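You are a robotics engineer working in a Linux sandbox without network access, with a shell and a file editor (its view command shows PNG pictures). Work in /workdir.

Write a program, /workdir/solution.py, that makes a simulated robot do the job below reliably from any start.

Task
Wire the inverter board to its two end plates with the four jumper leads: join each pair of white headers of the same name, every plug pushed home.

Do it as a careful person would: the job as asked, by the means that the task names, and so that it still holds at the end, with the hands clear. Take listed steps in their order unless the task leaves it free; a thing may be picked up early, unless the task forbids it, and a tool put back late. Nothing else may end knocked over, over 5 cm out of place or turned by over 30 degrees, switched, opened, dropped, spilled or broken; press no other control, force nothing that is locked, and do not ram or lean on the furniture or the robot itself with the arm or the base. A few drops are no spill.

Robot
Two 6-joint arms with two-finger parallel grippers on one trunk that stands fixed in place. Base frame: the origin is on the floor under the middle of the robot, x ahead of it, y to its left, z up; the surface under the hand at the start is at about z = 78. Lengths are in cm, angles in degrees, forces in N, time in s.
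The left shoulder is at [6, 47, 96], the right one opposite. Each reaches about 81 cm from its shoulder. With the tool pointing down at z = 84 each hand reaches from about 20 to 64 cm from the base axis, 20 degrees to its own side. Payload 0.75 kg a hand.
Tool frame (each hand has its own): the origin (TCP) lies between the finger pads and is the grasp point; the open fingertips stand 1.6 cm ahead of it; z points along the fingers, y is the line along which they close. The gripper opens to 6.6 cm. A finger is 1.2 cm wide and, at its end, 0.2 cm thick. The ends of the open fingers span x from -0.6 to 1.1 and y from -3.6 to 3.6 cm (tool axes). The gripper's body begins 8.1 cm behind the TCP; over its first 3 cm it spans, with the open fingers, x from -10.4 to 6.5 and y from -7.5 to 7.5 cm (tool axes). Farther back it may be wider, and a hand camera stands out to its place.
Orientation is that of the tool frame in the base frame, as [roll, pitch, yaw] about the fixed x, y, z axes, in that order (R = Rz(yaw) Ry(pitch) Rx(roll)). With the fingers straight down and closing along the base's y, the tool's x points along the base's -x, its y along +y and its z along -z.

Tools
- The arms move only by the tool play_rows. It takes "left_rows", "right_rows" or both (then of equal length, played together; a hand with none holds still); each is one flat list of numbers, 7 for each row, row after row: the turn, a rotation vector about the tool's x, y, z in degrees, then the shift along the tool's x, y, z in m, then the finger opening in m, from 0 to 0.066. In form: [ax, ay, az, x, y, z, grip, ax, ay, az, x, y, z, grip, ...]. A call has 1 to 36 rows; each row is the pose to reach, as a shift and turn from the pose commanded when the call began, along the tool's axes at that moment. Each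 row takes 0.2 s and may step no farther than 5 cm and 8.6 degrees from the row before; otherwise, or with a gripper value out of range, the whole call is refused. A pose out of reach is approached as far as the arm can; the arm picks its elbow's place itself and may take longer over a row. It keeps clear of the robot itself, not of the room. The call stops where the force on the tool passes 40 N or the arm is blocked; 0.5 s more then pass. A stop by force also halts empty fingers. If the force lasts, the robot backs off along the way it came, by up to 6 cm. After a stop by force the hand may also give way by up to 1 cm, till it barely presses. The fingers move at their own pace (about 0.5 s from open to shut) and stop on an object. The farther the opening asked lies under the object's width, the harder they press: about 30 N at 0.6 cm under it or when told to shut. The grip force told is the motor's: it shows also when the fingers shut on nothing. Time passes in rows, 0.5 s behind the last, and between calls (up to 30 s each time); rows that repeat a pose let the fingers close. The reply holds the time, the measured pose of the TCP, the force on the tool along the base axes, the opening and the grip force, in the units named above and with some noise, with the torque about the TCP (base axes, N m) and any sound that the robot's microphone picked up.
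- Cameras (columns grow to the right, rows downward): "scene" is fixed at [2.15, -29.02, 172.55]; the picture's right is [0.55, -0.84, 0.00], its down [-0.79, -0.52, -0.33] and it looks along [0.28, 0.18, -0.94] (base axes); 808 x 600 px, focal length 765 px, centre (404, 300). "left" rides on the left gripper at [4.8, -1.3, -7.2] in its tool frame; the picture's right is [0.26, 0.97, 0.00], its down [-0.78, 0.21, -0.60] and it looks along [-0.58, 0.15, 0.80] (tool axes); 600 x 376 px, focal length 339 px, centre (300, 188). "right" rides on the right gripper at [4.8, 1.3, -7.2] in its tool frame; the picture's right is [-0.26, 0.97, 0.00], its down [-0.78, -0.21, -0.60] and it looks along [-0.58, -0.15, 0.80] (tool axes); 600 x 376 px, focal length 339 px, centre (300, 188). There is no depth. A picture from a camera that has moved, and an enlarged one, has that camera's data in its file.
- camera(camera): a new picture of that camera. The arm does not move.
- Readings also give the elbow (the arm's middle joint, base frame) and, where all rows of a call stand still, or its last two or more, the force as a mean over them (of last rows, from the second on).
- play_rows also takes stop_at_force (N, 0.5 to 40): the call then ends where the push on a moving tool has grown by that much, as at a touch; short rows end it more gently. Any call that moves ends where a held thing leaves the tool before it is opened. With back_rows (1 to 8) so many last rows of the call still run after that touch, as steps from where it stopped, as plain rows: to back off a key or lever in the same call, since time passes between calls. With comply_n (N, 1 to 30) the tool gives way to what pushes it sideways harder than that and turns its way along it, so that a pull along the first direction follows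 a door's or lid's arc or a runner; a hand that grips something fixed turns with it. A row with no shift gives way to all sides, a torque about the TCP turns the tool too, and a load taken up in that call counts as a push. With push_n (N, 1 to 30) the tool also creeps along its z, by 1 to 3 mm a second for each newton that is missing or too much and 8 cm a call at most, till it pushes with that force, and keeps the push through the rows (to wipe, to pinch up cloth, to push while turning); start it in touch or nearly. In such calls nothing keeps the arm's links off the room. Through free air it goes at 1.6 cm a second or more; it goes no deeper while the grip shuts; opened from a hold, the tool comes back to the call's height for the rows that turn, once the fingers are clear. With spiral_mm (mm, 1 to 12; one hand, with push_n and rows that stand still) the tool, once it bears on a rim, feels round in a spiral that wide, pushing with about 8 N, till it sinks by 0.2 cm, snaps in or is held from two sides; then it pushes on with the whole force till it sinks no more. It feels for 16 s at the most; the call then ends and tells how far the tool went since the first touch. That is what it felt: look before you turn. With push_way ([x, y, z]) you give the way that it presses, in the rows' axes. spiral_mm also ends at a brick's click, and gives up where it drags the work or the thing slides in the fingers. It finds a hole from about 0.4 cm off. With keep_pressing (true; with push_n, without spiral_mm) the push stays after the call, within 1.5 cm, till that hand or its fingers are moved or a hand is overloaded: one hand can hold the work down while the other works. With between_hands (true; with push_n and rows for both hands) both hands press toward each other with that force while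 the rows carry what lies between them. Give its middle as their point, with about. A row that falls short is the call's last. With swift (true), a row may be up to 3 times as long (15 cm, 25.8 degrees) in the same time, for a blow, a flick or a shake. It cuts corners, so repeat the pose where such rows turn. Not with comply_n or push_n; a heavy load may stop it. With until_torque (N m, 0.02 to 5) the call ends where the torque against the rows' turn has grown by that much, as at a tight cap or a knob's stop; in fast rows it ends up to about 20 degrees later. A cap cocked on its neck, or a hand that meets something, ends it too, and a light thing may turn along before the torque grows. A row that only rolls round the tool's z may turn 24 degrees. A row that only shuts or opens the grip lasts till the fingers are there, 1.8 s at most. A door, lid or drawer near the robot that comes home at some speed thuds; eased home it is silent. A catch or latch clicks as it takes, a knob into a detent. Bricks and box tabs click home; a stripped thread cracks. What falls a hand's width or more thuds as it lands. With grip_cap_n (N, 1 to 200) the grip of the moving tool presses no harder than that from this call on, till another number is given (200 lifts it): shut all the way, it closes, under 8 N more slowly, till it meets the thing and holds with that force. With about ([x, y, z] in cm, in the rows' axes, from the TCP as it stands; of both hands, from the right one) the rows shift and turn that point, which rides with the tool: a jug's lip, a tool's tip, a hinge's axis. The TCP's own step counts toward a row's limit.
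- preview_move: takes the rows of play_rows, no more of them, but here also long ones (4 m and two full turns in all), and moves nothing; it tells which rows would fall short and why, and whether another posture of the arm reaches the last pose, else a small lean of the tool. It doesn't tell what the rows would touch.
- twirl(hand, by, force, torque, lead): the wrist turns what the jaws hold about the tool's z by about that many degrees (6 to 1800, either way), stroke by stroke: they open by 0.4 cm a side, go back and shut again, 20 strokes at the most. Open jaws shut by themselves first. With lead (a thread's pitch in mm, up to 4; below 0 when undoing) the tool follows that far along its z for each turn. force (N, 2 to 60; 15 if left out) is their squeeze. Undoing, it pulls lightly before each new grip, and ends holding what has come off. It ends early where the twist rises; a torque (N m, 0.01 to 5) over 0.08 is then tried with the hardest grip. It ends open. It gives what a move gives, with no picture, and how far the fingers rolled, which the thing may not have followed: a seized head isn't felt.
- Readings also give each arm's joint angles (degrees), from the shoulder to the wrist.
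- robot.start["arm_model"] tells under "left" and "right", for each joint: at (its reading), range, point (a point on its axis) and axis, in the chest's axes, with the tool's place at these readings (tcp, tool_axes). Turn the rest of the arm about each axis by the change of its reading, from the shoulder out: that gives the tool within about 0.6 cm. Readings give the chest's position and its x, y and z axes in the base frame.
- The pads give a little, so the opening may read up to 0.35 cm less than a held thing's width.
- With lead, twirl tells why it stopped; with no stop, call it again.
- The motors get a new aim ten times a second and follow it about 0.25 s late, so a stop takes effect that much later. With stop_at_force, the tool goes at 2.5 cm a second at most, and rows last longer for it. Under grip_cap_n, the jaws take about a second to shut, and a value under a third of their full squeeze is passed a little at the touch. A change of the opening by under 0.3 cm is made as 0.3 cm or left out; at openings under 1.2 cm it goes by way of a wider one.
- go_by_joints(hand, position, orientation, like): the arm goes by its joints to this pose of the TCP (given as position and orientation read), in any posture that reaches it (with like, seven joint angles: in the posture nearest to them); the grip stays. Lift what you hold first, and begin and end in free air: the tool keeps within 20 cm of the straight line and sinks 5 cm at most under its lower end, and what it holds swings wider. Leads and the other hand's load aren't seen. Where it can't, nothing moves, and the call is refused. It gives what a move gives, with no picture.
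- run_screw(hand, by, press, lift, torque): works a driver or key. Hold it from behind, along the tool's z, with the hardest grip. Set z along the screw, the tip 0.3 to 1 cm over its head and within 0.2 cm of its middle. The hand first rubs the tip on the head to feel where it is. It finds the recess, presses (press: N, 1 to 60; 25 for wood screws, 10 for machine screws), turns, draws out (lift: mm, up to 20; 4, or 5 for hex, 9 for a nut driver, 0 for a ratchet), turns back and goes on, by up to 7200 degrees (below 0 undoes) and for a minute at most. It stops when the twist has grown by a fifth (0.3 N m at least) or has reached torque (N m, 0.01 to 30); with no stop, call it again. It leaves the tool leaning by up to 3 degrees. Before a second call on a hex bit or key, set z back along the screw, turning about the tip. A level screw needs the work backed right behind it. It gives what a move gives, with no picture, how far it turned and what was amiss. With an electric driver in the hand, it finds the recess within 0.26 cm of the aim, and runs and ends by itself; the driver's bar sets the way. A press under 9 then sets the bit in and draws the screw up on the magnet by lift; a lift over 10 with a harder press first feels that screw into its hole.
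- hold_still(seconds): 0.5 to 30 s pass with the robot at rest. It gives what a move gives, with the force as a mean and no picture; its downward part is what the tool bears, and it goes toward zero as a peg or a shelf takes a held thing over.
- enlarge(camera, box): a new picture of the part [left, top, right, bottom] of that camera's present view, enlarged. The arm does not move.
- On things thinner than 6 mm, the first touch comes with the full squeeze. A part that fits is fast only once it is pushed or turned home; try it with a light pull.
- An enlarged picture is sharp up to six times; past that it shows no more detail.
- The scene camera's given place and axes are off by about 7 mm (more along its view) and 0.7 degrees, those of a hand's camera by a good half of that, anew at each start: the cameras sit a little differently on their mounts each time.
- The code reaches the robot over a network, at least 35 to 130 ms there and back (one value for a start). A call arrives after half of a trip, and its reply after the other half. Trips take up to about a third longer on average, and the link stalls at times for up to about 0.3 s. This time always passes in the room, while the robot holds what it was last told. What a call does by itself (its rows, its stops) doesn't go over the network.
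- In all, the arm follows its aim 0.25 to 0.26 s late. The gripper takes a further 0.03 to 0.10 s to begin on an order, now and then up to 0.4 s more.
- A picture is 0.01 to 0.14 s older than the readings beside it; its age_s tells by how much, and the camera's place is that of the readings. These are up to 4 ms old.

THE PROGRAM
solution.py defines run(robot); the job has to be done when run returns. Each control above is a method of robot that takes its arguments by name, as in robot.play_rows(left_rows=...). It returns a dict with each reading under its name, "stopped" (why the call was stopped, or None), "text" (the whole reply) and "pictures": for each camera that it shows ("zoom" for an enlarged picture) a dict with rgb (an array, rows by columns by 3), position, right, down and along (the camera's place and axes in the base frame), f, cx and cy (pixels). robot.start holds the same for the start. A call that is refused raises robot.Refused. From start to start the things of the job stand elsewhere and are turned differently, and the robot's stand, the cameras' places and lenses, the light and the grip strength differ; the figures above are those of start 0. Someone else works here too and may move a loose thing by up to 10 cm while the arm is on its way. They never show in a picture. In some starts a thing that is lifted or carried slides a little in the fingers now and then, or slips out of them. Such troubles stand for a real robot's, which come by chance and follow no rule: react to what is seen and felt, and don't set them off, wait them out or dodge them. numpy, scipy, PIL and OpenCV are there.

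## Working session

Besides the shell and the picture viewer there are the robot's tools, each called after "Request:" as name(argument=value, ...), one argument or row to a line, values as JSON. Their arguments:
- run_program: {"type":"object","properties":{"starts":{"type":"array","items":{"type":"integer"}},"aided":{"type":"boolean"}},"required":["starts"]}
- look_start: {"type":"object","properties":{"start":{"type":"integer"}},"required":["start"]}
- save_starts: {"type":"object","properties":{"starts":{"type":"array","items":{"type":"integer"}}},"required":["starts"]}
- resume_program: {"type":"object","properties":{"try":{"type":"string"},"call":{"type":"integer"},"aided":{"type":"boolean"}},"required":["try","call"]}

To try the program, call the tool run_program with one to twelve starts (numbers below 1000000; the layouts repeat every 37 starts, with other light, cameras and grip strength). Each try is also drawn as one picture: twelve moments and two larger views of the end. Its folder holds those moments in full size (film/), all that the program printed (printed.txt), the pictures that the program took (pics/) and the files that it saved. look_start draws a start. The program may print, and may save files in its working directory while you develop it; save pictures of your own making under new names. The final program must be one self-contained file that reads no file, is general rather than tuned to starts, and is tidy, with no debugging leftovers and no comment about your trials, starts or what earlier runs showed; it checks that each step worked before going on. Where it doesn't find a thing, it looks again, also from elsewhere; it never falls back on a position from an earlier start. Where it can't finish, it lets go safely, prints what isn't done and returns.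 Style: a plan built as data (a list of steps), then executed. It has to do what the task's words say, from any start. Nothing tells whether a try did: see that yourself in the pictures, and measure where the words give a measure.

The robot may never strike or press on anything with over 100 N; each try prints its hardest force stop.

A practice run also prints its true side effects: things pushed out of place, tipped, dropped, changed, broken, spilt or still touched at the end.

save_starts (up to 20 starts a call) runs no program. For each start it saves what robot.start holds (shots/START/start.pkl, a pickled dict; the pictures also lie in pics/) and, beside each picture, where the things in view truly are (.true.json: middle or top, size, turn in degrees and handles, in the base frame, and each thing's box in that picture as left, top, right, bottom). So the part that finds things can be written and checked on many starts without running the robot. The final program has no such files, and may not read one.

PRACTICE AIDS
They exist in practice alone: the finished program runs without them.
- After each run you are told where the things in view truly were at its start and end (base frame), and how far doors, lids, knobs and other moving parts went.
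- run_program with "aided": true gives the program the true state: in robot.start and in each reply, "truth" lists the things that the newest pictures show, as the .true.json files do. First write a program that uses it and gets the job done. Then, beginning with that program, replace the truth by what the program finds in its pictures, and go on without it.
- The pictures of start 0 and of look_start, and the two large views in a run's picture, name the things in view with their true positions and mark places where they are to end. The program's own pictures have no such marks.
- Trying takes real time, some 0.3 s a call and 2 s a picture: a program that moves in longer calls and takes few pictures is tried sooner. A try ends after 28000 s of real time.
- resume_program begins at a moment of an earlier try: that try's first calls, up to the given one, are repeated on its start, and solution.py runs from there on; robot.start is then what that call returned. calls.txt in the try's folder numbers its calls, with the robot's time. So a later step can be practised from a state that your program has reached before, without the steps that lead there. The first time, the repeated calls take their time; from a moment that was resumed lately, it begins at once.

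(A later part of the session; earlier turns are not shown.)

```bash
cd /workdir; ls; wc -l src/*.py; ls runs | tail -5; ls runs/021_start0; cat runs/021_start0/printed.txt | head -50
```

```text
an1.py
an2.py
an3.py
build.sh
cal.py
calfing.py
calhead.py
calplug.py
e1.py
exp.py
kin.py
lib.py
lib0.py
mont.py
pics
plotlay.py
proto.py
res.py
runs
shots
show.py
solution.py
src
start0
t_jig.py
t_leads.py
tmp
   70 src/10_base.py
  178 src/20_arm.py
  238 src/30_vision.py
   54 src/35_shapes.py
   77 src/40_hand.py
   75 src/50_jig.py
  155 src/55_leads.py
  352 src/70_station.py
   77 src/90_dev.py
 1276 total
018_start16
018_start21
019_start0
020_start0
021_start0
calls.txt
dbg_008_jig.jpg
dbg_014_jig.jpg
dbg_018_face.jpg
dbg_025_jig.jpg
dbg_025_leads.jpg
film
film.png
log.pkl
pics
printed.txt
solution.py
[8] jig 0.97 [ 40.06 -13.91  81.23  -0.81   0.74   2.01]
[14] jig 0.95 [ 39.8  -14.08  81.21  -0.81   0.97   1.73]
[18] face 0.99 [ 39.53 -12.79  80.56  -1.23   1.76   2.04]
[18] votes [ 0.81 -0.66]
[(0, 2), (1, 3)]
[25] jig 0.88 [ 39.54 -13.47  80.49  -0.7    0.52   2.07]
[25] leads 1 []
[25] options []
Traceback (most recent call last):
  File "solution.py", line 1226, in run
    body(spy)
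    ~~~~^^^^^
  File "solution.py", line 1286, in run
    s.first_end(a,2-n,arches)
    ~~~~~~~~~~~^^^^^^^^^^^^^^
  File "solution.py", line 1155, in first_end
    cost, plug, free, lead = self.choose_plug(leads, slot, count, arches)
                             ~~~~~~~~~~~~~~~~^^^^^^^^^^^^^^^^^^^^^^^^^^^^
  File "solution.py", line 1148, in choose_plug
    raise Trouble('no loose lead was found')
<run_path>.Trouble: no loose lead was found
```

```bash
cd /workdir; cat src/10_base.py src/20_arm.py src/30_vision.py
```

```text
import itertools

import cv2
import numpy as np
from scipy.spatial.transform import Rotation

X, Y, Z = np.eye(3)
BENCH = 78.0            # height of the bench top
OPEN = 6.6              # widest finger opening


# ---------------------------------------------------------------- geometry

def unit(v):
    v = np.asarray(v, float)
    return v / np.linalg.norm(v, axis=-1, keepdims=True)


def frame(axes=np.eye(3), origin=(0, 0, 0)):
    """A 4x4 pose from its axes (columns) and its origin."""
    T = np.eye(4)
    T[:3, :3], T[:3, 3] = axes, origin
    return T


def shift(v):
    return frame(origin=v)


def turn(axis, degrees):
    return frame(Rotation.from_rotvec(unit(axis) * np.radians(degrees)).as_matrix())


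def inverse(T):
    return frame(T[:3, :3].T, -T[:3, :3].T @ T[:3, 3])


def place(T, points):
    return np.asarray(points, float) @ T[:3, :3].T + T[:3, 3]


def rotvec(R):
    return Rotation.from_matrix(R[:3, :3]).as_rotvec()


def nudge(T, step):
    """T moved by step[:3] and turned about its own origin by step[3:] (base axes, radians)."""
    return frame(Rotation.from_rotvec(step[3:6]).as_matrix() @ T[:3, :3], T[:3, 3] + step[:3])


def offset(A, B):
    """The step that nudges pose A onto pose B."""
    return np.r_[B[:3, 3] - A[:3, 3], rotvec(B[:3, :3] @ A[:3, :3].T)]


def gap(A, B):
    """Distance (cm) and angle (degrees) between two poses."""
    step = offset(A, B)
    return np.linalg.norm(step[:3]), np.degrees(np.linalg.norm(step[3:]))


def axes_from(x, z):
    """Right-handed axes with the given z and an x as near to the given one as may be."""
    z = unit(z)
    y = unit(np.cross(z, x))
    return np.c_[np.cross(y, z), y, z]


class Trouble(Exception):
    """A step did not work."""


# ---------------------------------------------------------------- arms

class Chain:
    """Kinematics of one arm, from the robot's own arm model."""
    JOINTS = [0, 1, 3, 4, 5, 6]
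    WEIGHT = np.array([1, 1, 1, 15, 15, 15.0])

    def __init__(self, start, side):
        model = start['arm_model'][side]
        chest = frame(np.array(start['chest axes']).T, start['chest position'])
        self.rest = np.radians(model['at'])[self.JOINTS]
        self.limits = np.radians(model['range'])[self.JOINTS]
        self.points = place(chest, model['point'])[self.JOINTS]
        self.axes = unit(np.array(model['axis'])[self.JOINTS] @ chest[:3, :3].T)
        tool_axes = Rotation.from_matrix(np.array(model['tool_axes']).T).as_matrix()
        self.tool = chest @ frame(tool_axes, model['tcp'])

    def forward(self, q):
        """Tool pose and Jacobian at joint angles q."""
        T, points, axes = np.eye(4), [], []
        turns = Rotation.from_rotvec(self.axes * (q - self.rest)[:, None]).as_matrix()
        for point, axis, R in zip(self.points, self.axes, turns):
            points.append(place(T, point))
            axes.append(T[:3, :3] @ axis)
            T = T @ frame(R, point - R @ point)
        T = T @ self.tool
        return T, np.vstack([np.cross(axes, T[:3, 3] - np.array(points)).T, np.transpose(axes)])

    def pose(self, q):
        return self.forward(q)[0]

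    def solve(self, T, q):
        """Joint angles near q that give tool pose T, or None."""
        for _ in range(40):
            now, J = self.forward(q)
            error, J = offset(now, T) * self.WEIGHT, J * self.WEIGHT[:, None]
            if np.linalg.norm(error) < 1e-3:
                return q
            step = np.linalg.solve(J.T @ J + 0.05 * np.eye(6), J.T @ error)
            q = q + step / max(1.0, np.abs(step).max() / 0.4)
        return None

    def margin(self, q):
        """Degrees left to the nearest joint limit."""
        return np.degrees(np.minimum(q - self.limits[:, 0], self.limits[:, 1] - q).min())

    def posture(self, T):
        """The usual posture (elbow up, wrist not flipped) for tool pose T, or None."""
        wrist = place(T, [0, 0, -20]) - self.points[0]
        heading = np.arctan2(wrist[1], wrist[0]) * self.axes[0, 2]
        for roll in (0.0, -1.5, 1.5):
            q = self.solve(T, np.array([heading, 0.6, 1.6, roll, 1.0, 0.0]))
            if q is None:
                continue
            q = (q + np.pi) % (2 * np.pi) - np.pi
            if q[4] < 0:
                q[3:] = (np.array([q[3] + np.pi, -q[4], q[5] + np.pi]) + np.pi) % (2 * np.pi) - np.pi
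            if self.margin(q) > 0:
                return q
        return None

    def carry(self, q, point, target):
        """q with its first three joints changed so that a point of the tool lies at target."""
        q = q.copy()
        for _ in range(20):
            T, J = self.forward(q)
            lever = T[:3, :3] @ point
            error = target - T[:3, 3] - lever
            if np.linalg.norm(error) < 1e-3:
                break
            J = J[:3, :3] + np.cross(J[3:, :3].T, lever).T
            q[:3] += np.linalg.solve(J.T @ J + 0.5 * np.eye(3), J.T @ error)
        return q


class Arm:
    """One arm: its readings, and moves that allow for its soft, sticky joints."""
    TRAIL = np.radians([0.18, 0.7, 0.4, 0.2, 0.3, 0.3])     # how far a joint stops short of its aim
    TIP = np.array([0.25, 0.0, 1.3])                        # the point that paths are laid out for

    def __init__(self, robot, side):
        self.robot, self.side = robot, side
        self.sign = 1 if side == 'left' else -1
        self.chain = Chain(robot.start, side)
        self.aim = None
        self.read(robot.start)
        self.grip = min(self.width, OPEN)

    def read(self, reply):
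        """Take over the readings of a reply, and keep the aim within reach of them."""
        side = self.side
        self.reply = reply
        self.pose = frame(Rotation.from_euler('xyz', reply[side + '_orientation'], degrees=True).as_matrix(),
                          reply[side + '_position'])
        self.width = reply[side + '_grip_width']
        self.force = np.array(reply[side + '_contact_force'])
        rough = np.radians(reply[side + '_joint angles'])[Chain.JOINTS]
        fine = self.chain.solve(self.pose, rough)
        self.q = fine if fine is not None and np.abs(fine - rough).max() < 0.02 else rough
        if self.aim is None:
            self.aim = self.q.copy()
        return reply

    def play(self, path, grip=None, **options):
        """Run through a list of joint aims."""
        if grip is not None:
            self.grip = grip
        for first in range(0, len(path), 36):
            part = path[first:first + 36]
            back = inverse(self.chain.pose(self.aim))
            rows = []
            for q in part:
                step = back @ self.chain.pose(q)
                rows += [*np.degrees(rotvec(step)), *step[:3, 3] / 100, self.grip / 100]
            reply = self.read(self.robot.play_rows(**{self.side + '_rows': [float(v) for v in rows]}, **options))
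            self.aim = part[-1].copy()
            if reply['stopped'] or 'push_n' in options or 'comply_n' in options:
                self.aim = self.q.copy()
                break
        return reply

    def spaced(self, path, pace):
        """A path from the present aim, cut into rows of at most pace cm."""
        rows, last = [], self.aim
        for q in path:
            distance, angle = gap(self.chain.pose(last), self.chain.pose(q))
            count = int(np.ceil(max(distance / pace, angle / min(7.0, 4 * pace),
                                    np.degrees(np.abs(q - last).max()) / 10, 1e-6)))
            rows += list(np.linspace(last, q, count + 1)[1:])
            last = q
        return rows

    def leading(self, q, since):
        """The aim that brings the joints to q when they come from since."""
        return q + self.TRAIL * np.clip((q - since) / np.radians(0.3), -1, 1)

    def route(self, via, q_end):
        """Joint path on which the fingertips follow the points via, then go to posture q_end."""
        points = np.array([place(self.pose, self.TIP), *via, place(self.chain.pose(q_end), self.TIP)])
        lengths = np.r_[0, np.cumsum(np.linalg.norm(np.diff(points, axis=0), axis=1) + 1e-3)]
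        count = int(max(lengths[-1] / 2.5, np.degrees(np.abs(q_end - self.q).max()) / 6)) + 1
        path = []
        for share in np.linspace(0, 1, count + 1)[1:-1]:
            target = [np.interp(share * lengths[-1], lengths, column) for column in points.T]
            path.append(self.chain.carry(self.q + share * (q_end - self.q), self.TIP, target))
        return path + [q_end]

    def go(self, T, via=(), grip=None, pace=3.0, **options):
        """Move the tool to pose T; the wrist turns evenly on the way."""
        near = gap(self.pose, T)[1] < 15
        q_end = self.chain.solve(T, self.q) if near else self.chain.posture(T)
        if q_end is None or self.chain.margin(q_end) < 1:
            raise Trouble(f'the {self.side} hand cannot reach {np.round(T[:3, 3], 1)}')
        path = self.route(via, q_end)
        path[-1] = self.leading(q_end, path[-2] if len(path) > 1 else self.q)
        return self.play(self.spaced(path, pace), grip, **options)

    def land(self, T, start, tolerance, tries=3):
        """Come slowly from pose start to pose T; where the joints stick, start again and aim off."""
        aim = T
        for attempt in range(tries):
            if attempt:
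                self.go(start, pace=1.0)
            self.go(aim, pace=0.3)
            miss = offset(self.pose, T)
            if np.linalg.norm(miss[:3]) < tolerance:
                break
            aim = nudge(aim, 0.7 * miss)

    def reach(self, T):
        """Degrees to spare in the joints at tool pose T; below zero when it is out of reach."""
        q = self.chain.posture(T)
        return -1.0 if q is None else self.chain.margin(q)

    def set_grip(self, width, **options):
        return self.play([self.aim] * 3, width, **options)


# ---------------------------------------------------------------- fitting shapes to pictures

WHITE, BRIGHT, GREEN = 0, 1, 2      # channels: the least and the greatest of the three colours, and green
BORDER = 150                        # the farthest that an outline is slid, in pixels


class View:
    """A picture with its camera. What is found in it is in the base frame as that hand reads it."""

    def __init__(self, picture):
        self.rgb = np.asarray(picture['rgb'], np.float32)
        axes = np.array([picture['right'], picture['down'], picture['along']], float).T
        self.pose = frame(Rotation.from_matrix(axes).as_matrix(), picture['position'])
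        self.eye = self.pose[:3, 3]
        self.f = float(picture['f'])
        self.centre = np.array([picture['cx'], picture['cy']], float)
        self.size = np.array(self.rgb.shape[1::-1])
        smooth = cv2.GaussianBlur(self.rgb, (0, 0), 0.7)
        self.channels = [smooth.min(2), smooth.max(2), smooth[..., 1].copy()]
        self.hidden = np.zeros(self.rgb.shape[:2], np.uint8)
        self.slopes = {}

    def local(self, points):
        return (np.asarray(points, float) - self.eye) @ self.pose[:3, :3]

    def pixels(self, points):
        p = self.local(points)
        return self.centre + self.f * p[..., :2] / np.maximum(p[..., 2:], 0.3)

    def rays(self, pixels):
        flat = (np.asarray(pixels, float) - self.centre) / self.f
        return unit(np.concatenate([flat, np.ones_like(flat[..., :1])], -1)) @ self.pose[:3, :3].T

    def on_level(self, pixels, height):
        rays = self.rays(pixels)
        return self.eye + rays * (height - self.eye[2]) / np.minimum(rays[..., 2:], -1e-3)

    def scale(self, point):
        """Pixels per cm at a point."""
        return self.f / max(self.local(point)[2], 0.3)

    def hide(self, corners, margin=3):
        """Mark the part of the picture that a convex body covers."""
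        hull = cv2.convexHull(np.clip(self.pixels(corners), -2e4, 2e4).astype(np.int32))
        cv2.fillConvexPoly(self.hidden, hull, 1)
        cv2.polylines(self.hidden, [hull], True, 1, 2 * margin)

    def shows(self, pixels, border=3):
        inside = np.all((pixels > border) & (pixels < self.size - border), -1)
        u = np.clip(pixels, 0, self.size - 1).astype(int)
        return inside & (self.hidden[u[..., 1], u[..., 0]] == 0)

    def slope(self, channel, blur):
        """The channel's gradient, squashed to a length under one, with an empty border."""
        if (channel, blur) not in self.slopes:
            image = cv2.GaussianBlur(self.channels[channel], (0, 0), blur)
            g = np.dstack([cv2.Sobel(image, -1, 1, 0, scale=1 / 8), cv2.Sobel(image, -1, 0, 1, scale=1 / 8)])
            g /= np.linalg.norm(g, axis=2, keepdims=True) + 8 / blur
            g[self.hidden > 0] = 0
            self.slopes[channel, blur] = np.pad(g, ((BORDER, BORDER), (BORDER, BORDER), (0, 0)))
        return self.slopes[channel, blur]


def lookup(image, pixels):
    u = (pixels - 0.5).astype(np.float32)
    return cv2.remap(image, u[..., 0], u[..., 1], cv2.INTER_LINEAR, borderMode=cv2.BORDER_REPLICATE)


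class Part:
    """A convex piece of a shape, lighter (sign 1) or darker (-1) than what lies round it."""

    def __init__(self, name, corners, channel=WHITE, sign=1, facing=None, behind=(), keep=None):
        self.name, self.corners = name, np.array(corners, float)
        self.channel, self.sign, self.facing, self.behind, self.keep = channel, sign, facing, behind, keep


def moved(shape, T, tag):
    """A copy of a shape at pose T, with its parts' names tagged."""
    return [Part((tag, part.name), place(T, part.corners), part.channel, part.sign,
                 None if part.facing is None else T[:3, :3] @ part.facing, [(tag, name) for name in part.behind])
            for part in shape]


def block(x, y, z, bevel=0.0):
    """Corners of a box with bevelled edges, given its three ranges."""
    corners = []
    for ends in itertools.product((0, 1), repeat=3):
        corner = np.array([span[end] for span, end in zip((x, y, z), ends)], float)
        inward = bevel * (1 - 2 * np.array(ends))
        corners += [corner + inward * (1 - axis) for axis in np.eye(3)] if bevel else [corner]
    return np.array(corners)


def outside(hull, pixels, margin):
    """Which pixels lie farther than margin outside a convex polygon."""
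    edges = np.roll(hull, -1, 0) - hull
    normals = edges[:, ::-1] * [1, -1] / (np.linalg.norm(edges, axis=1, keepdims=True) + 1e-9)
    normals *= np.sign(np.sum(normals * (hull - hull.mean(0)), 1, keepdims=True))
    return np.max(np.sum((pixels[:, None] - hull) * normals, 2), 1) > margin


class Outline:
    """Points on the edges that a shape at pose T shows in a view, with their light-to-dark normals."""

    def __init__(self, view, shape, T, spacing=4.0):
        hulls, rows = {}, [np.zeros((0, 7))]
        for part in shape:
            world = place(T, part.corners)
            flat = view.pixels(world)
            if view.local(world)[:, 2].min() < 1.5 or (flat.max(0) < 0).any() or (flat.min(0) > view.size).any():
                continue
            if part.facing is not None and unit(view.eye - world[0]) @ T[:3, :3] @ part.facing < 0.12:
                continue
            order = cv2.convexHull(flat.astype(np.float32), returnPoints=False).ravel()
            hulls[part.name] = part.corners[order], flat[order]
        for index, part in enumerate(shape):
            if part.name not in hulls:
                continue
            corners, flat = hulls[part.name]
            along = np.roll(flat, -1, 0) - flat
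            lengths = np.linalg.norm(along, axis=1)
            counts = np.where(lengths > 4, np.clip(lengths // spacing, 1, 60), 0).astype(int)
            edge = np.repeat(np.arange(len(flat)), counts)
            if not len(edge):
                continue
            share = np.concatenate([(np.arange(n) + 0.75) / (n + 0.5) for n in counts])[:, None]
            points = corners[edge] + share * (np.roll(corners, -1, 0) - corners)[edge]
            normals = along[edge, ::-1] * [1, -1] / lengths[edge, None]
            normals *= part.sign * np.sign(np.sum(normals * (flat[edge] - flat.mean(0)), 1, keepdims=True))
            pixels = view.pixels(place(T, points))
            good = view.shows(pixels)
            for name in part.behind:
                if name in hulls:
                    good &= outside(hulls[name][1], pixels, 1.5)
            if part.keep:
                good &= part.keep(points)
            rows.append(np.c_[points, normals, np.full((len(edge), 2), [part.channel, index])][good])
        table = np.vstack(rows)
        self.view, self.points, self.normals = view, table[:, :3], table[:, 3:5]
        self.channel, self.part = table[:, 5].astype(int), table[:, 6].astype(int)
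        self.pixels = view.pixels(place(T, self.points))

    def measure(self, reach):
        """For each point, how far along its normal the picture's edge lies (nan where there is none)."""
        if not len(self.points):
            return np.zeros(0)
        steps = np.arange(-reach - 1.5, reach + 1.51, 0.5)
        line = self.pixels[:, None] + self.normals[:, None] * steps[:, None]
        side = self.normals[:, None, ::-1] * [1, -1]
        profile = np.zeros(line.shape[:2])
        for channel in np.unique(self.channel):
            rows = self.channel == channel
            profile[rows] = sum(lookup(self.view.channels[channel], line[rows] + k * side[rows]) for k in (-1.5, 0, 1.5)) / 3
        drop, steps = (profile[:, :-4] - profile[:, 4:]) / 2, steps[2:-2]
        before, here, after = drop[:, :-2], drop[:, 1:-1], drop[:, 2:]
        merit = np.where((here >= before) & (here > after) & (here > 2.0), np.sqrt(np.abs(here)), 0)
        merit = merit * np.exp(-0.5 * (steps[1:-1] / reach) ** 2)
        best = np.arange(len(drop)), merit.argmax(1)
        fine = 0.25 * (before[best] - after[best]) / np.minimum(before[best] - 2 * here[best] + after[best], -1e-6)
        return np.where(merit[best] > 0, steps[1:-1][best[1]] + fine, np.nan)

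    def slide(self, reach, blur):
        """The shift in the picture that best lays the outline on edges, and how well (0 to 1)."""
        reach = int(reach)
        total = np.zeros((2 * reach + 1, 2 * reach + 1), np.float32)
        for channel in np.unique(self.channel):
            slope = self.view.slope(channel, blur)
            rows = self.channel == channel
            for (u, v), normal in zip(self.pixels[rows].astype(int) + BORDER - reach, self.normals[rows].astype(np.float32)):
                total += np.maximum(-slope[v:v + 2 * reach + 1, u:u + 2 * reach + 1] @ normal, 0) ** 2
        v, u = np.unravel_index(total.argmax(), total.shape)
        return np.array([u - reach, v - reach], float), total[v, u] / (len(self.points) + 10)


class Fit:
    """A pose found by fit(), with the share of each part's outline that lies on edges."""

    def __init__(self, pose, shape, parts, hits, spread):
        self.pose, self.spread = pose, spread
        self.count = len(hits)
        self.score = hits.sum() / (len(hits) + 5)
        self.merit = 3 * hits.sum() - 2 * len(hits)
        self.parts = {shape[i].name: (hits[parts == i].mean(), int(np.sum(parts == i))) for i in np.unique(parts)}

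    def support(self, name):
        return self.parts.get(name, (0.0, 0))[0]


def fit(views, shape, T, sigma, reaches, prior=None, axes=np.eye(3)):
    """Move a shape from pose T onto the edges in the views.

    reaches are the search widths (cm) of the rounds; sigma (cm, degrees; along axes) ties the pose to prior.
    """
    prior = T if prior is None else prior
    sigma = np.r_[np.ones(3) * sigma[0], np.radians(np.ones(3) * sigma[1])]
    tie = np.kron(np.eye(2), axes.T) / sigma[:, None]
    bloom, normal = 0.0, np.eye(7)
    for reach in reaches:
        seen = []
        for view in views:
            outline = Outline(view, shape, T)
            width = max(2.0, reach * view.scale(T[:3, 3]))
            found = outline.measure(width)
            good = np.isfinite(found)
            edges = outline.pixels[good] + outline.normals[good] * found[good, None]
            seen.append((view, outline.points[good], outline.normals[good], edges, max(0.5, width / 4)))
        for _ in range(4):
            rows, wants = [np.c_[tie, np.zeros(6)], np.eye(7)[6:] / 0.3], [tie @ offset(T, prior), [-bloom / 0.3]]
            for view, points, normals, edges, noise in seen:
                world = place(T, points)
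                p = view.local(world)
                pull = np.c_[normals, -np.sum(normals * p[:, :2], 1) / p[:, 2]] * view.f / p[:, 2:] @ view.pose[:3, :3].T
                miss = np.sum((edges - view.pixels(world)) * normals, 1) - bloom
                weight = 1 / (1 + (miss / noise / 1.5) ** 2) / (2 * noise)
                rows.append(np.c_[pull, np.cross(world - T[:3, 3], pull), np.ones(len(p))] * weight[:, None])
                wants.append(miss * weight)
            A = np.vstack(rows)
            normal = A.T @ A
            step = np.linalg.solve(normal, A.T @ np.concatenate(wants))
            T, bloom = nudge(T, step), bloom + step[6]
    outlines = [Outline(view, shape, T) for view in views]
    hits = np.concatenate([np.abs(outline.measure(2.5) - bloom) < 1.0 for outline in outlines])
    spread = np.sqrt(np.diag(np.linalg.inv(normal)))
    result = Fit(T, shape, np.concatenate([outline.part for outline in outlines]), hits, spread)
    result.bloom = bloom
    return result


def seek(view, shape, poses, reach, keep=1):
    """The best few of these poses, each first slid across the view by up to reach cm."""
    ranked = []
    for T in poses:
        scale = view.scale(T[:3, 3])
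        move, merit = Outline(view, shape, T, 6.0).slide(min(reach * scale, BORDER), 1.5)
        ranked.append((merit, shift(view.pose[:3, :2] @ move / scale) @ T))
    return [T for _, T in sorted(ranked, key=lambda entry: -entry[0])[:keep]]
```

```bash
cd /workdir; cat src/35_shapes.py src/40_hand.py src/50_jig.py
```

```text
# ---------------------------------------------------------------- the parts' shapes

# A plug's x is its key side (the one with the stripe and the rib), its z points to its tip.
PLUG_BODY = block((-0.436, 0.436), (-0.55, 0.55), (-1.0, 0.1), 0.06)
PLUG_NOSE = np.vstack([block((-0.32, 0.32), (-0.48, 0.48), (0.1, 0.9)), block((-0.32, 0.32), (-0.41, 0.41), (0.9, 1.0))])
PLUG = [Part('body', PLUG_BODY, behind=['nose']),
        Part('nose', PLUG_NOSE, behind=['body']),
        Part('stripe', block((0.447, 0.447), (-0.187, 0.187), (-0.931, 0.045)), sign=-1, facing=X)]
STUB = [[0.15 * np.cos(a), 0.15 * np.sin(a), z] for a in np.arange(8) * np.pi / 4 for z in (-2.2, -1.0)]
WIRED_PLUG = PLUG + [Part('wire', STUB, GREEN, -1, behind=['body'], keep=lambda p: np.abs(p[:, 2] + 1.6) < 0.55)]
WIRE = 19.0                                                 # length of a lead between its plugs

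# The jig's z is up and its x points away from the robot; its origin is on the line of the headers' mouths.
SLOTS = np.array([18.0, 14.0, 8.0, 4.0, -4.0, -8.0, -14.0, -18.0])
RIM = 2.4                                                   # height of the mouths over the bench
HEADER = block((-0.614, 0.484), (-0.644, 0.644), (-1.015, 0.0), 0.02)
MOUTH = block((-0.35, 0.33), (-0.49, 0.49), (-0.015, -0.015))
LABEL = block((-2.477, -1.471), (-1.5, 1.5), (-1.8, -1.8))
SEATED = frame(np.diag([-1.0, 1.0, -1.0]), [0, 0, 0.1])     # a plug that is home, in its header's frame


def jig_shape(origin, plugged=()):
    """Headers, labels and the plugs that are in, with the point y = origin as their origin."""
    parts = []
    for slot, y in enumerate(SLOTS - origin):
        parts += [Part(('header', slot), HEADER + y * Y, behind=[('plug', slot)]),
                  Part(('label', slot), LABEL + y * Y, BRIGHT)]
        if slot in plugged:
            parts.append(Part(('plug', slot), place(SEATED, PLUG_BODY) + y * Y, behind=[('header', slot)]))
    return parts


def finger_corners(width, side, length):
    """The last length cm of one finger, in the tool frame."""
    return [[x, side * (width / 2 + y), 1.6 - back] for back in (0, length)
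            for x in (-0.25 - 0.354 * back, 0.75 + 0.188 * back) for y in (0.095 * back, 0.166 + 0.454 * back)]


def finger_shape(width):
    return [Part(side, finger_corners(width, side, 2.0), BRIGHT, -1, keep=lambda p: p[:, 2] > -0.35) for side in (1, -1)]


# Outer points of the gripper without its fingertips: fingers, rail, camera, mount and wrist.
GRIPPER = np.vstack([finger_corners(2.2, 1, 3.0)[4:], finger_corners(2.2, -1, 3.0)[4:],
                     block((-2.7, 3.1), (-3.7, 3.7), (-5.0, -5.0)), block((-2.2, 2.2), (-3.8, 3.8), (-8.0, -10.5)),
                     block((-1.6, 1.6), (-5.7, 5.7), (-8.0, -10.5)), block((-1.0, 1.0), (-7.6, 7.6), (-8.0, -10.5)),
                     block((-11.2, -7.0), (-2.4, 2.4), (-10.5, -14.5)), block((-3.5, 3.5), (-3.5, 3.5), (-16.0, -22.0))])
CAMERA = block((0.2, 2.0), (-0.9, 0.9), (-1.6, 0.0))        # its housing, from the camera's place

# What stands on the bench, as boxes in the jig's frame: bench, plate, boards, parts, chart.
FIXTURES = np.array([[(-99, -99, -99), (99, 99, -RIM)], [(-3.2, -21.2, -9), (12, 21.2, -1.7)],
                     [(-1.4, -20, -9), (12, 20, -1.0)], [(2.3, -21, -9), (12, 21, 3.0)], [(11, -1, -9), (30, 21, 10.2)]])


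# ---------------------------------------------------------------- a hand with its camera

def pointing(heading, tilt):
    """Tool axes: tilted from straight down toward a heading, with the camera on the opposite side."""
    z = np.sin(np.radians(tilt)) * unit(heading) - np.cos(np.radians(tilt)) * Z
    return axes_from(-unit(heading), z)


class Hand(Arm):
    """An arm with its camera. fingers is where that camera sees the tool, in the tool frame as read."""
    PICTURE = np.array([600.0, 376.0])

    def __init__(self, robot, side):
        super().__init__(robot, side)
        self.camera = inverse(self.pose) @ View(robot.start['pictures'][side]).pose
        self.focal = robot.start['pictures'][side]['f']
        self.fingers = np.eye(4)

    def view(self, picture, mask=True):
        view = View(picture)
        view.tool = view.pose @ inverse(self.camera)
        for side in (1, -1) * mask:
            view.hide(place(view.tool @ self.fingers, finger_corners(self.width, side, 6.0)))
        return view

    def enlarged(self, corner, zoom):
        box = [float(v) for v in (*corner, *(corner + self.PICTURE / zoom))]
        return self.robot.enlarge(camera=self.side, box=box)['pictures']['zoom']

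    def look(self, at=None, zoom=1.0, mask=True):
        """A new view; with at and zoom, enlarged round that point."""
        if at is None:
            return self.view(self.robot.camera(camera=self.side)['pictures'][self.side], mask)
        p = place(inverse(self.pose @ self.camera), at)
        size = self.PICTURE / zoom
        corner = np.clip(self.PICTURE / 2 + self.focal * p[:2] / p[2] - size / 2, 0, self.PICTURE - size)
        return self.view(self.enlarged(corner, zoom), mask)

    def scan(self, points, zoom):
        """The whole picture at zoom times the size, filled in with enlargements where it shows these points."""
        picture = dict(self.robot.camera(camera=self.side)['pictures'][self.side])
        plain = self.view(picture)
        pixels = plain.pixels(points)
        rgb = cv2.resize(plain.rgb, None, fx=zoom, fy=zoom, interpolation=cv2.INTER_CUBIC)
        width, height = plain.size
        for i, j in np.unique((pixels[plain.shows(pixels)] * zoom // plain.size).astype(int), axis=0):
            tile = np.asarray(self.enlarged(self.PICTURE * (i, j) / zoom, zoom)['rgb'], np.float32)
            patch = rgb[j * height:(j + 1) * height, i * width:(i + 1) * width]
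            patch[:] = tile * patch.mean((0, 1)) / tile.mean((0, 1))
        picture.update(rgb=rgb, f=plain.f * zoom, cx=plain.centre[0] * zoom, cy=plain.centre[1] * zoom)
        return self.view(picture)

    def vantage(self, target, heading, slant, distance):
        """The tool pose from which the camera sees target above the fingers, slant degrees from straight down."""
        axes = pointing(heading, slant - 19)
        eye = target - distance * pointing(heading, slant)[:, 2]
        return frame(axes, eye - axes @ self.camera[:3, 3])

    def find_fingers(self):
        """Measure where the camera sees the fingertips; the bench has to be behind them."""
        view = self.look(place(self.pose, [0.25, 0, 1.2]), 2.2, mask=False)
        shape = finger_shape(self.width)
        ray = unit(view.tool[:3, 3] - view.eye)
        starts = seek(view, shape, [shift(ray * d) @ view.tool for d in np.arange(-0.9, 1.0, 0.3)], 1.0, keep=2)
        best = max((fit([view], shape, T, (1.0, 0.4), (0.1, 0.06, 0.03, 0.02)) for T in starts), key=lambda f: f.score)
        DBG('fingers', view, shape, best, inverse(view.tool) @ best.pose)
        if best.score < 0.7:
            raise Trouble('the fingertips were not found in the picture')
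        self.fingers = inverse(view.tool) @ best.pose

    def room(self, T, boxes):
        """The gripper's least distance from these boxes with the tool at pose T, both in the jig's frame."""
        points = place(T, np.vstack([GRIPPER, CAMERA + self.camera[:3, 3]]))[:, None]
        beyond = np.maximum(boxes[:, 0] - points, points - boxes[:, 1])
        return (np.linalg.norm(np.maximum(beyond, 0), axis=2) + np.minimum(beyond.max(2), 0)).min()


# ---------------------------------------------------------------- finding the jig

def jig_guesses(view, slots, count=10):
    """Level poses of the jig that put these headers and labels on light patches, behind the mat's edge."""
    xs, ys = np.arange(28, 66, 0.25), np.arange(-50, 50, 0.25)

    def laid_flat(image, height):
        pixels = view.pixels(np.stack(np.broadcast_arrays(xs[:, None], ys, height), -1))
        return np.where(view.shows(pixels), np.log(lookup(cv2.blur(image, (3, 3)), pixels) + 30), np.nan)

    def stands_out(image, size, sides):
        middle = cv2.blur(np.nan_to_num(image), size)
        steps = np.sort([middle - np.roll(image, (-dx, -dy), (0, 1)) for dx, dy in sides], 0)
        return cv2.dilate(np.clip(np.nan_to_num(steps[len(steps) // 4]), 0, 0.4), np.ones((3, 3)))

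    warmth = laid_flat(view.rgb[..., 0], BENCH + 0.6) - laid_flat(view.rgb[..., 1], BENCH + 0.6)
    signs = [(stands_out(laid_flat(view.channels[WHITE], BENCH + 2), (3, 3), [(5, 0), (-4, 0), (0, 7), (0, -7)]), 0, 0),
             (stands_out(laid_flat(view.channels[BRIGHT], BENCH + 0.6), (9, 3), [(3, 0), (-4, 0)]), -2, 0),
             (stands_out(warmth, (3, 3), [(-8, 0), (-12, 0)]), -2, 2),
             (stands_out(warmth, (3, 3), [(-8, 0), (-12, 0)]), -2, -2)]
    found = []
    for yaw, stretch in itertools.product(np.arange(-10, 11, 2.0), (0.93, 1.0, 1.07)):
        total = 0
        for y, (image, dx, dy) in itertools.product((SLOTS[slots] - SLOTS[slots].mean()) * stretch, signs):
            move = np.round(place(turn(Z, yaw), [dx, y + dy, 0])[:2] / 0.25).astype(int)
            total = total + np.roll(image, -move, (0, 1))
        for i, j in np.argwhere((total == cv2.dilate(total, np.ones((9, 9)))) & (total > 0.6 * total.max())):
            found.append((total[i, j], shift([xs[i], ys[j], BENCH + RIM]) @ turn(Z, yaw)))
    guesses = []
    for _, T in sorted(found, key=lambda entry: -entry[0]):
        if len(guesses) < count and all(gap(T, other)[0] > 1.5 for other in guesses):
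            guesses.append(T)
    return [T @ shift(-SLOTS[slots].mean() * Y) for T in guesses]


def fit_jig(view, guess, slots, reach, plugged=()):
    """The jig's pose near a guess: first from these slots alone, then from all that the view shows."""
    middle = SLOTS[slots].mean()
    whole = jig_shape(middle, plugged)
    near = [part for part in whole if part.name[1] in slots]
    T = guess @ shift(middle * Y)
    ray = T[:3, 3] - view.eye
    poses = [shift(ray * depth) @ nudge(T, np.r_[0, 0, 0, unit(ray) * np.radians(roll)])
             for depth in (-0.08, -0.04, 0, 0.04, 0.08) for roll in (-4, -2, 0, 2, 4)]
    fits = [fit([view], near, start, (2, 4), (0.25, 0.2, 0.12, 0.08)) for start in seek(view, near, poses, reach, 2)]
    best = max(fits, key=lambda f: f.score)
    if best.score > 0.3:
        best = fit([view], whole, best.pose, (2, 4), (0.3, 0.2, 0.12, 0.08, 0.05), prior=T)
    best.pose = best.pose @ shift(-middle * Y)
    best.slots = [slot for slot in range(len(SLOTS))
                  if max(best.support(('header', slot)), best.support(('label', slot))) > 0.55]
    return best


def levelled(T):
    """The jig's pose with its known height and without tilt."""
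    return frame(axes_from(T[:3, 0], Z), [T[0, 3], T[1, 3], BENCH + RIM])


def label_likeness(view, jig, first, second):
    """How alike two labels are in print and colour; zero where either is hidden."""
    across, along = np.meshgrid(np.linspace(-2.4, -1.55, 14), np.linspace(-1.35, 1.35, 44))
    prints, hues = [], []
    for slot in first, second:
        pixels = view.pixels(place(jig, np.dstack([across, along + SLOTS[slot], np.full_like(along, -1.8)])))
        if view.shows(pixels).mean() < 0.9:
            return 0.0
        patch = cv2.GaussianBlur(lookup(view.rgb, pixels), (0, 0), 1.0)
        ink = patch.max(2) - patch.max(2).mean()
        prints.append(ink / np.sqrt(np.mean(ink ** 2) + 60))
        paper = np.percentile(patch, 80, axis=(0, 1))
        hues.append(paper / paper.max())
    return np.mean(prints[0] * prints[1]) - np.abs(hues[0] - hues[1]).sum()
```

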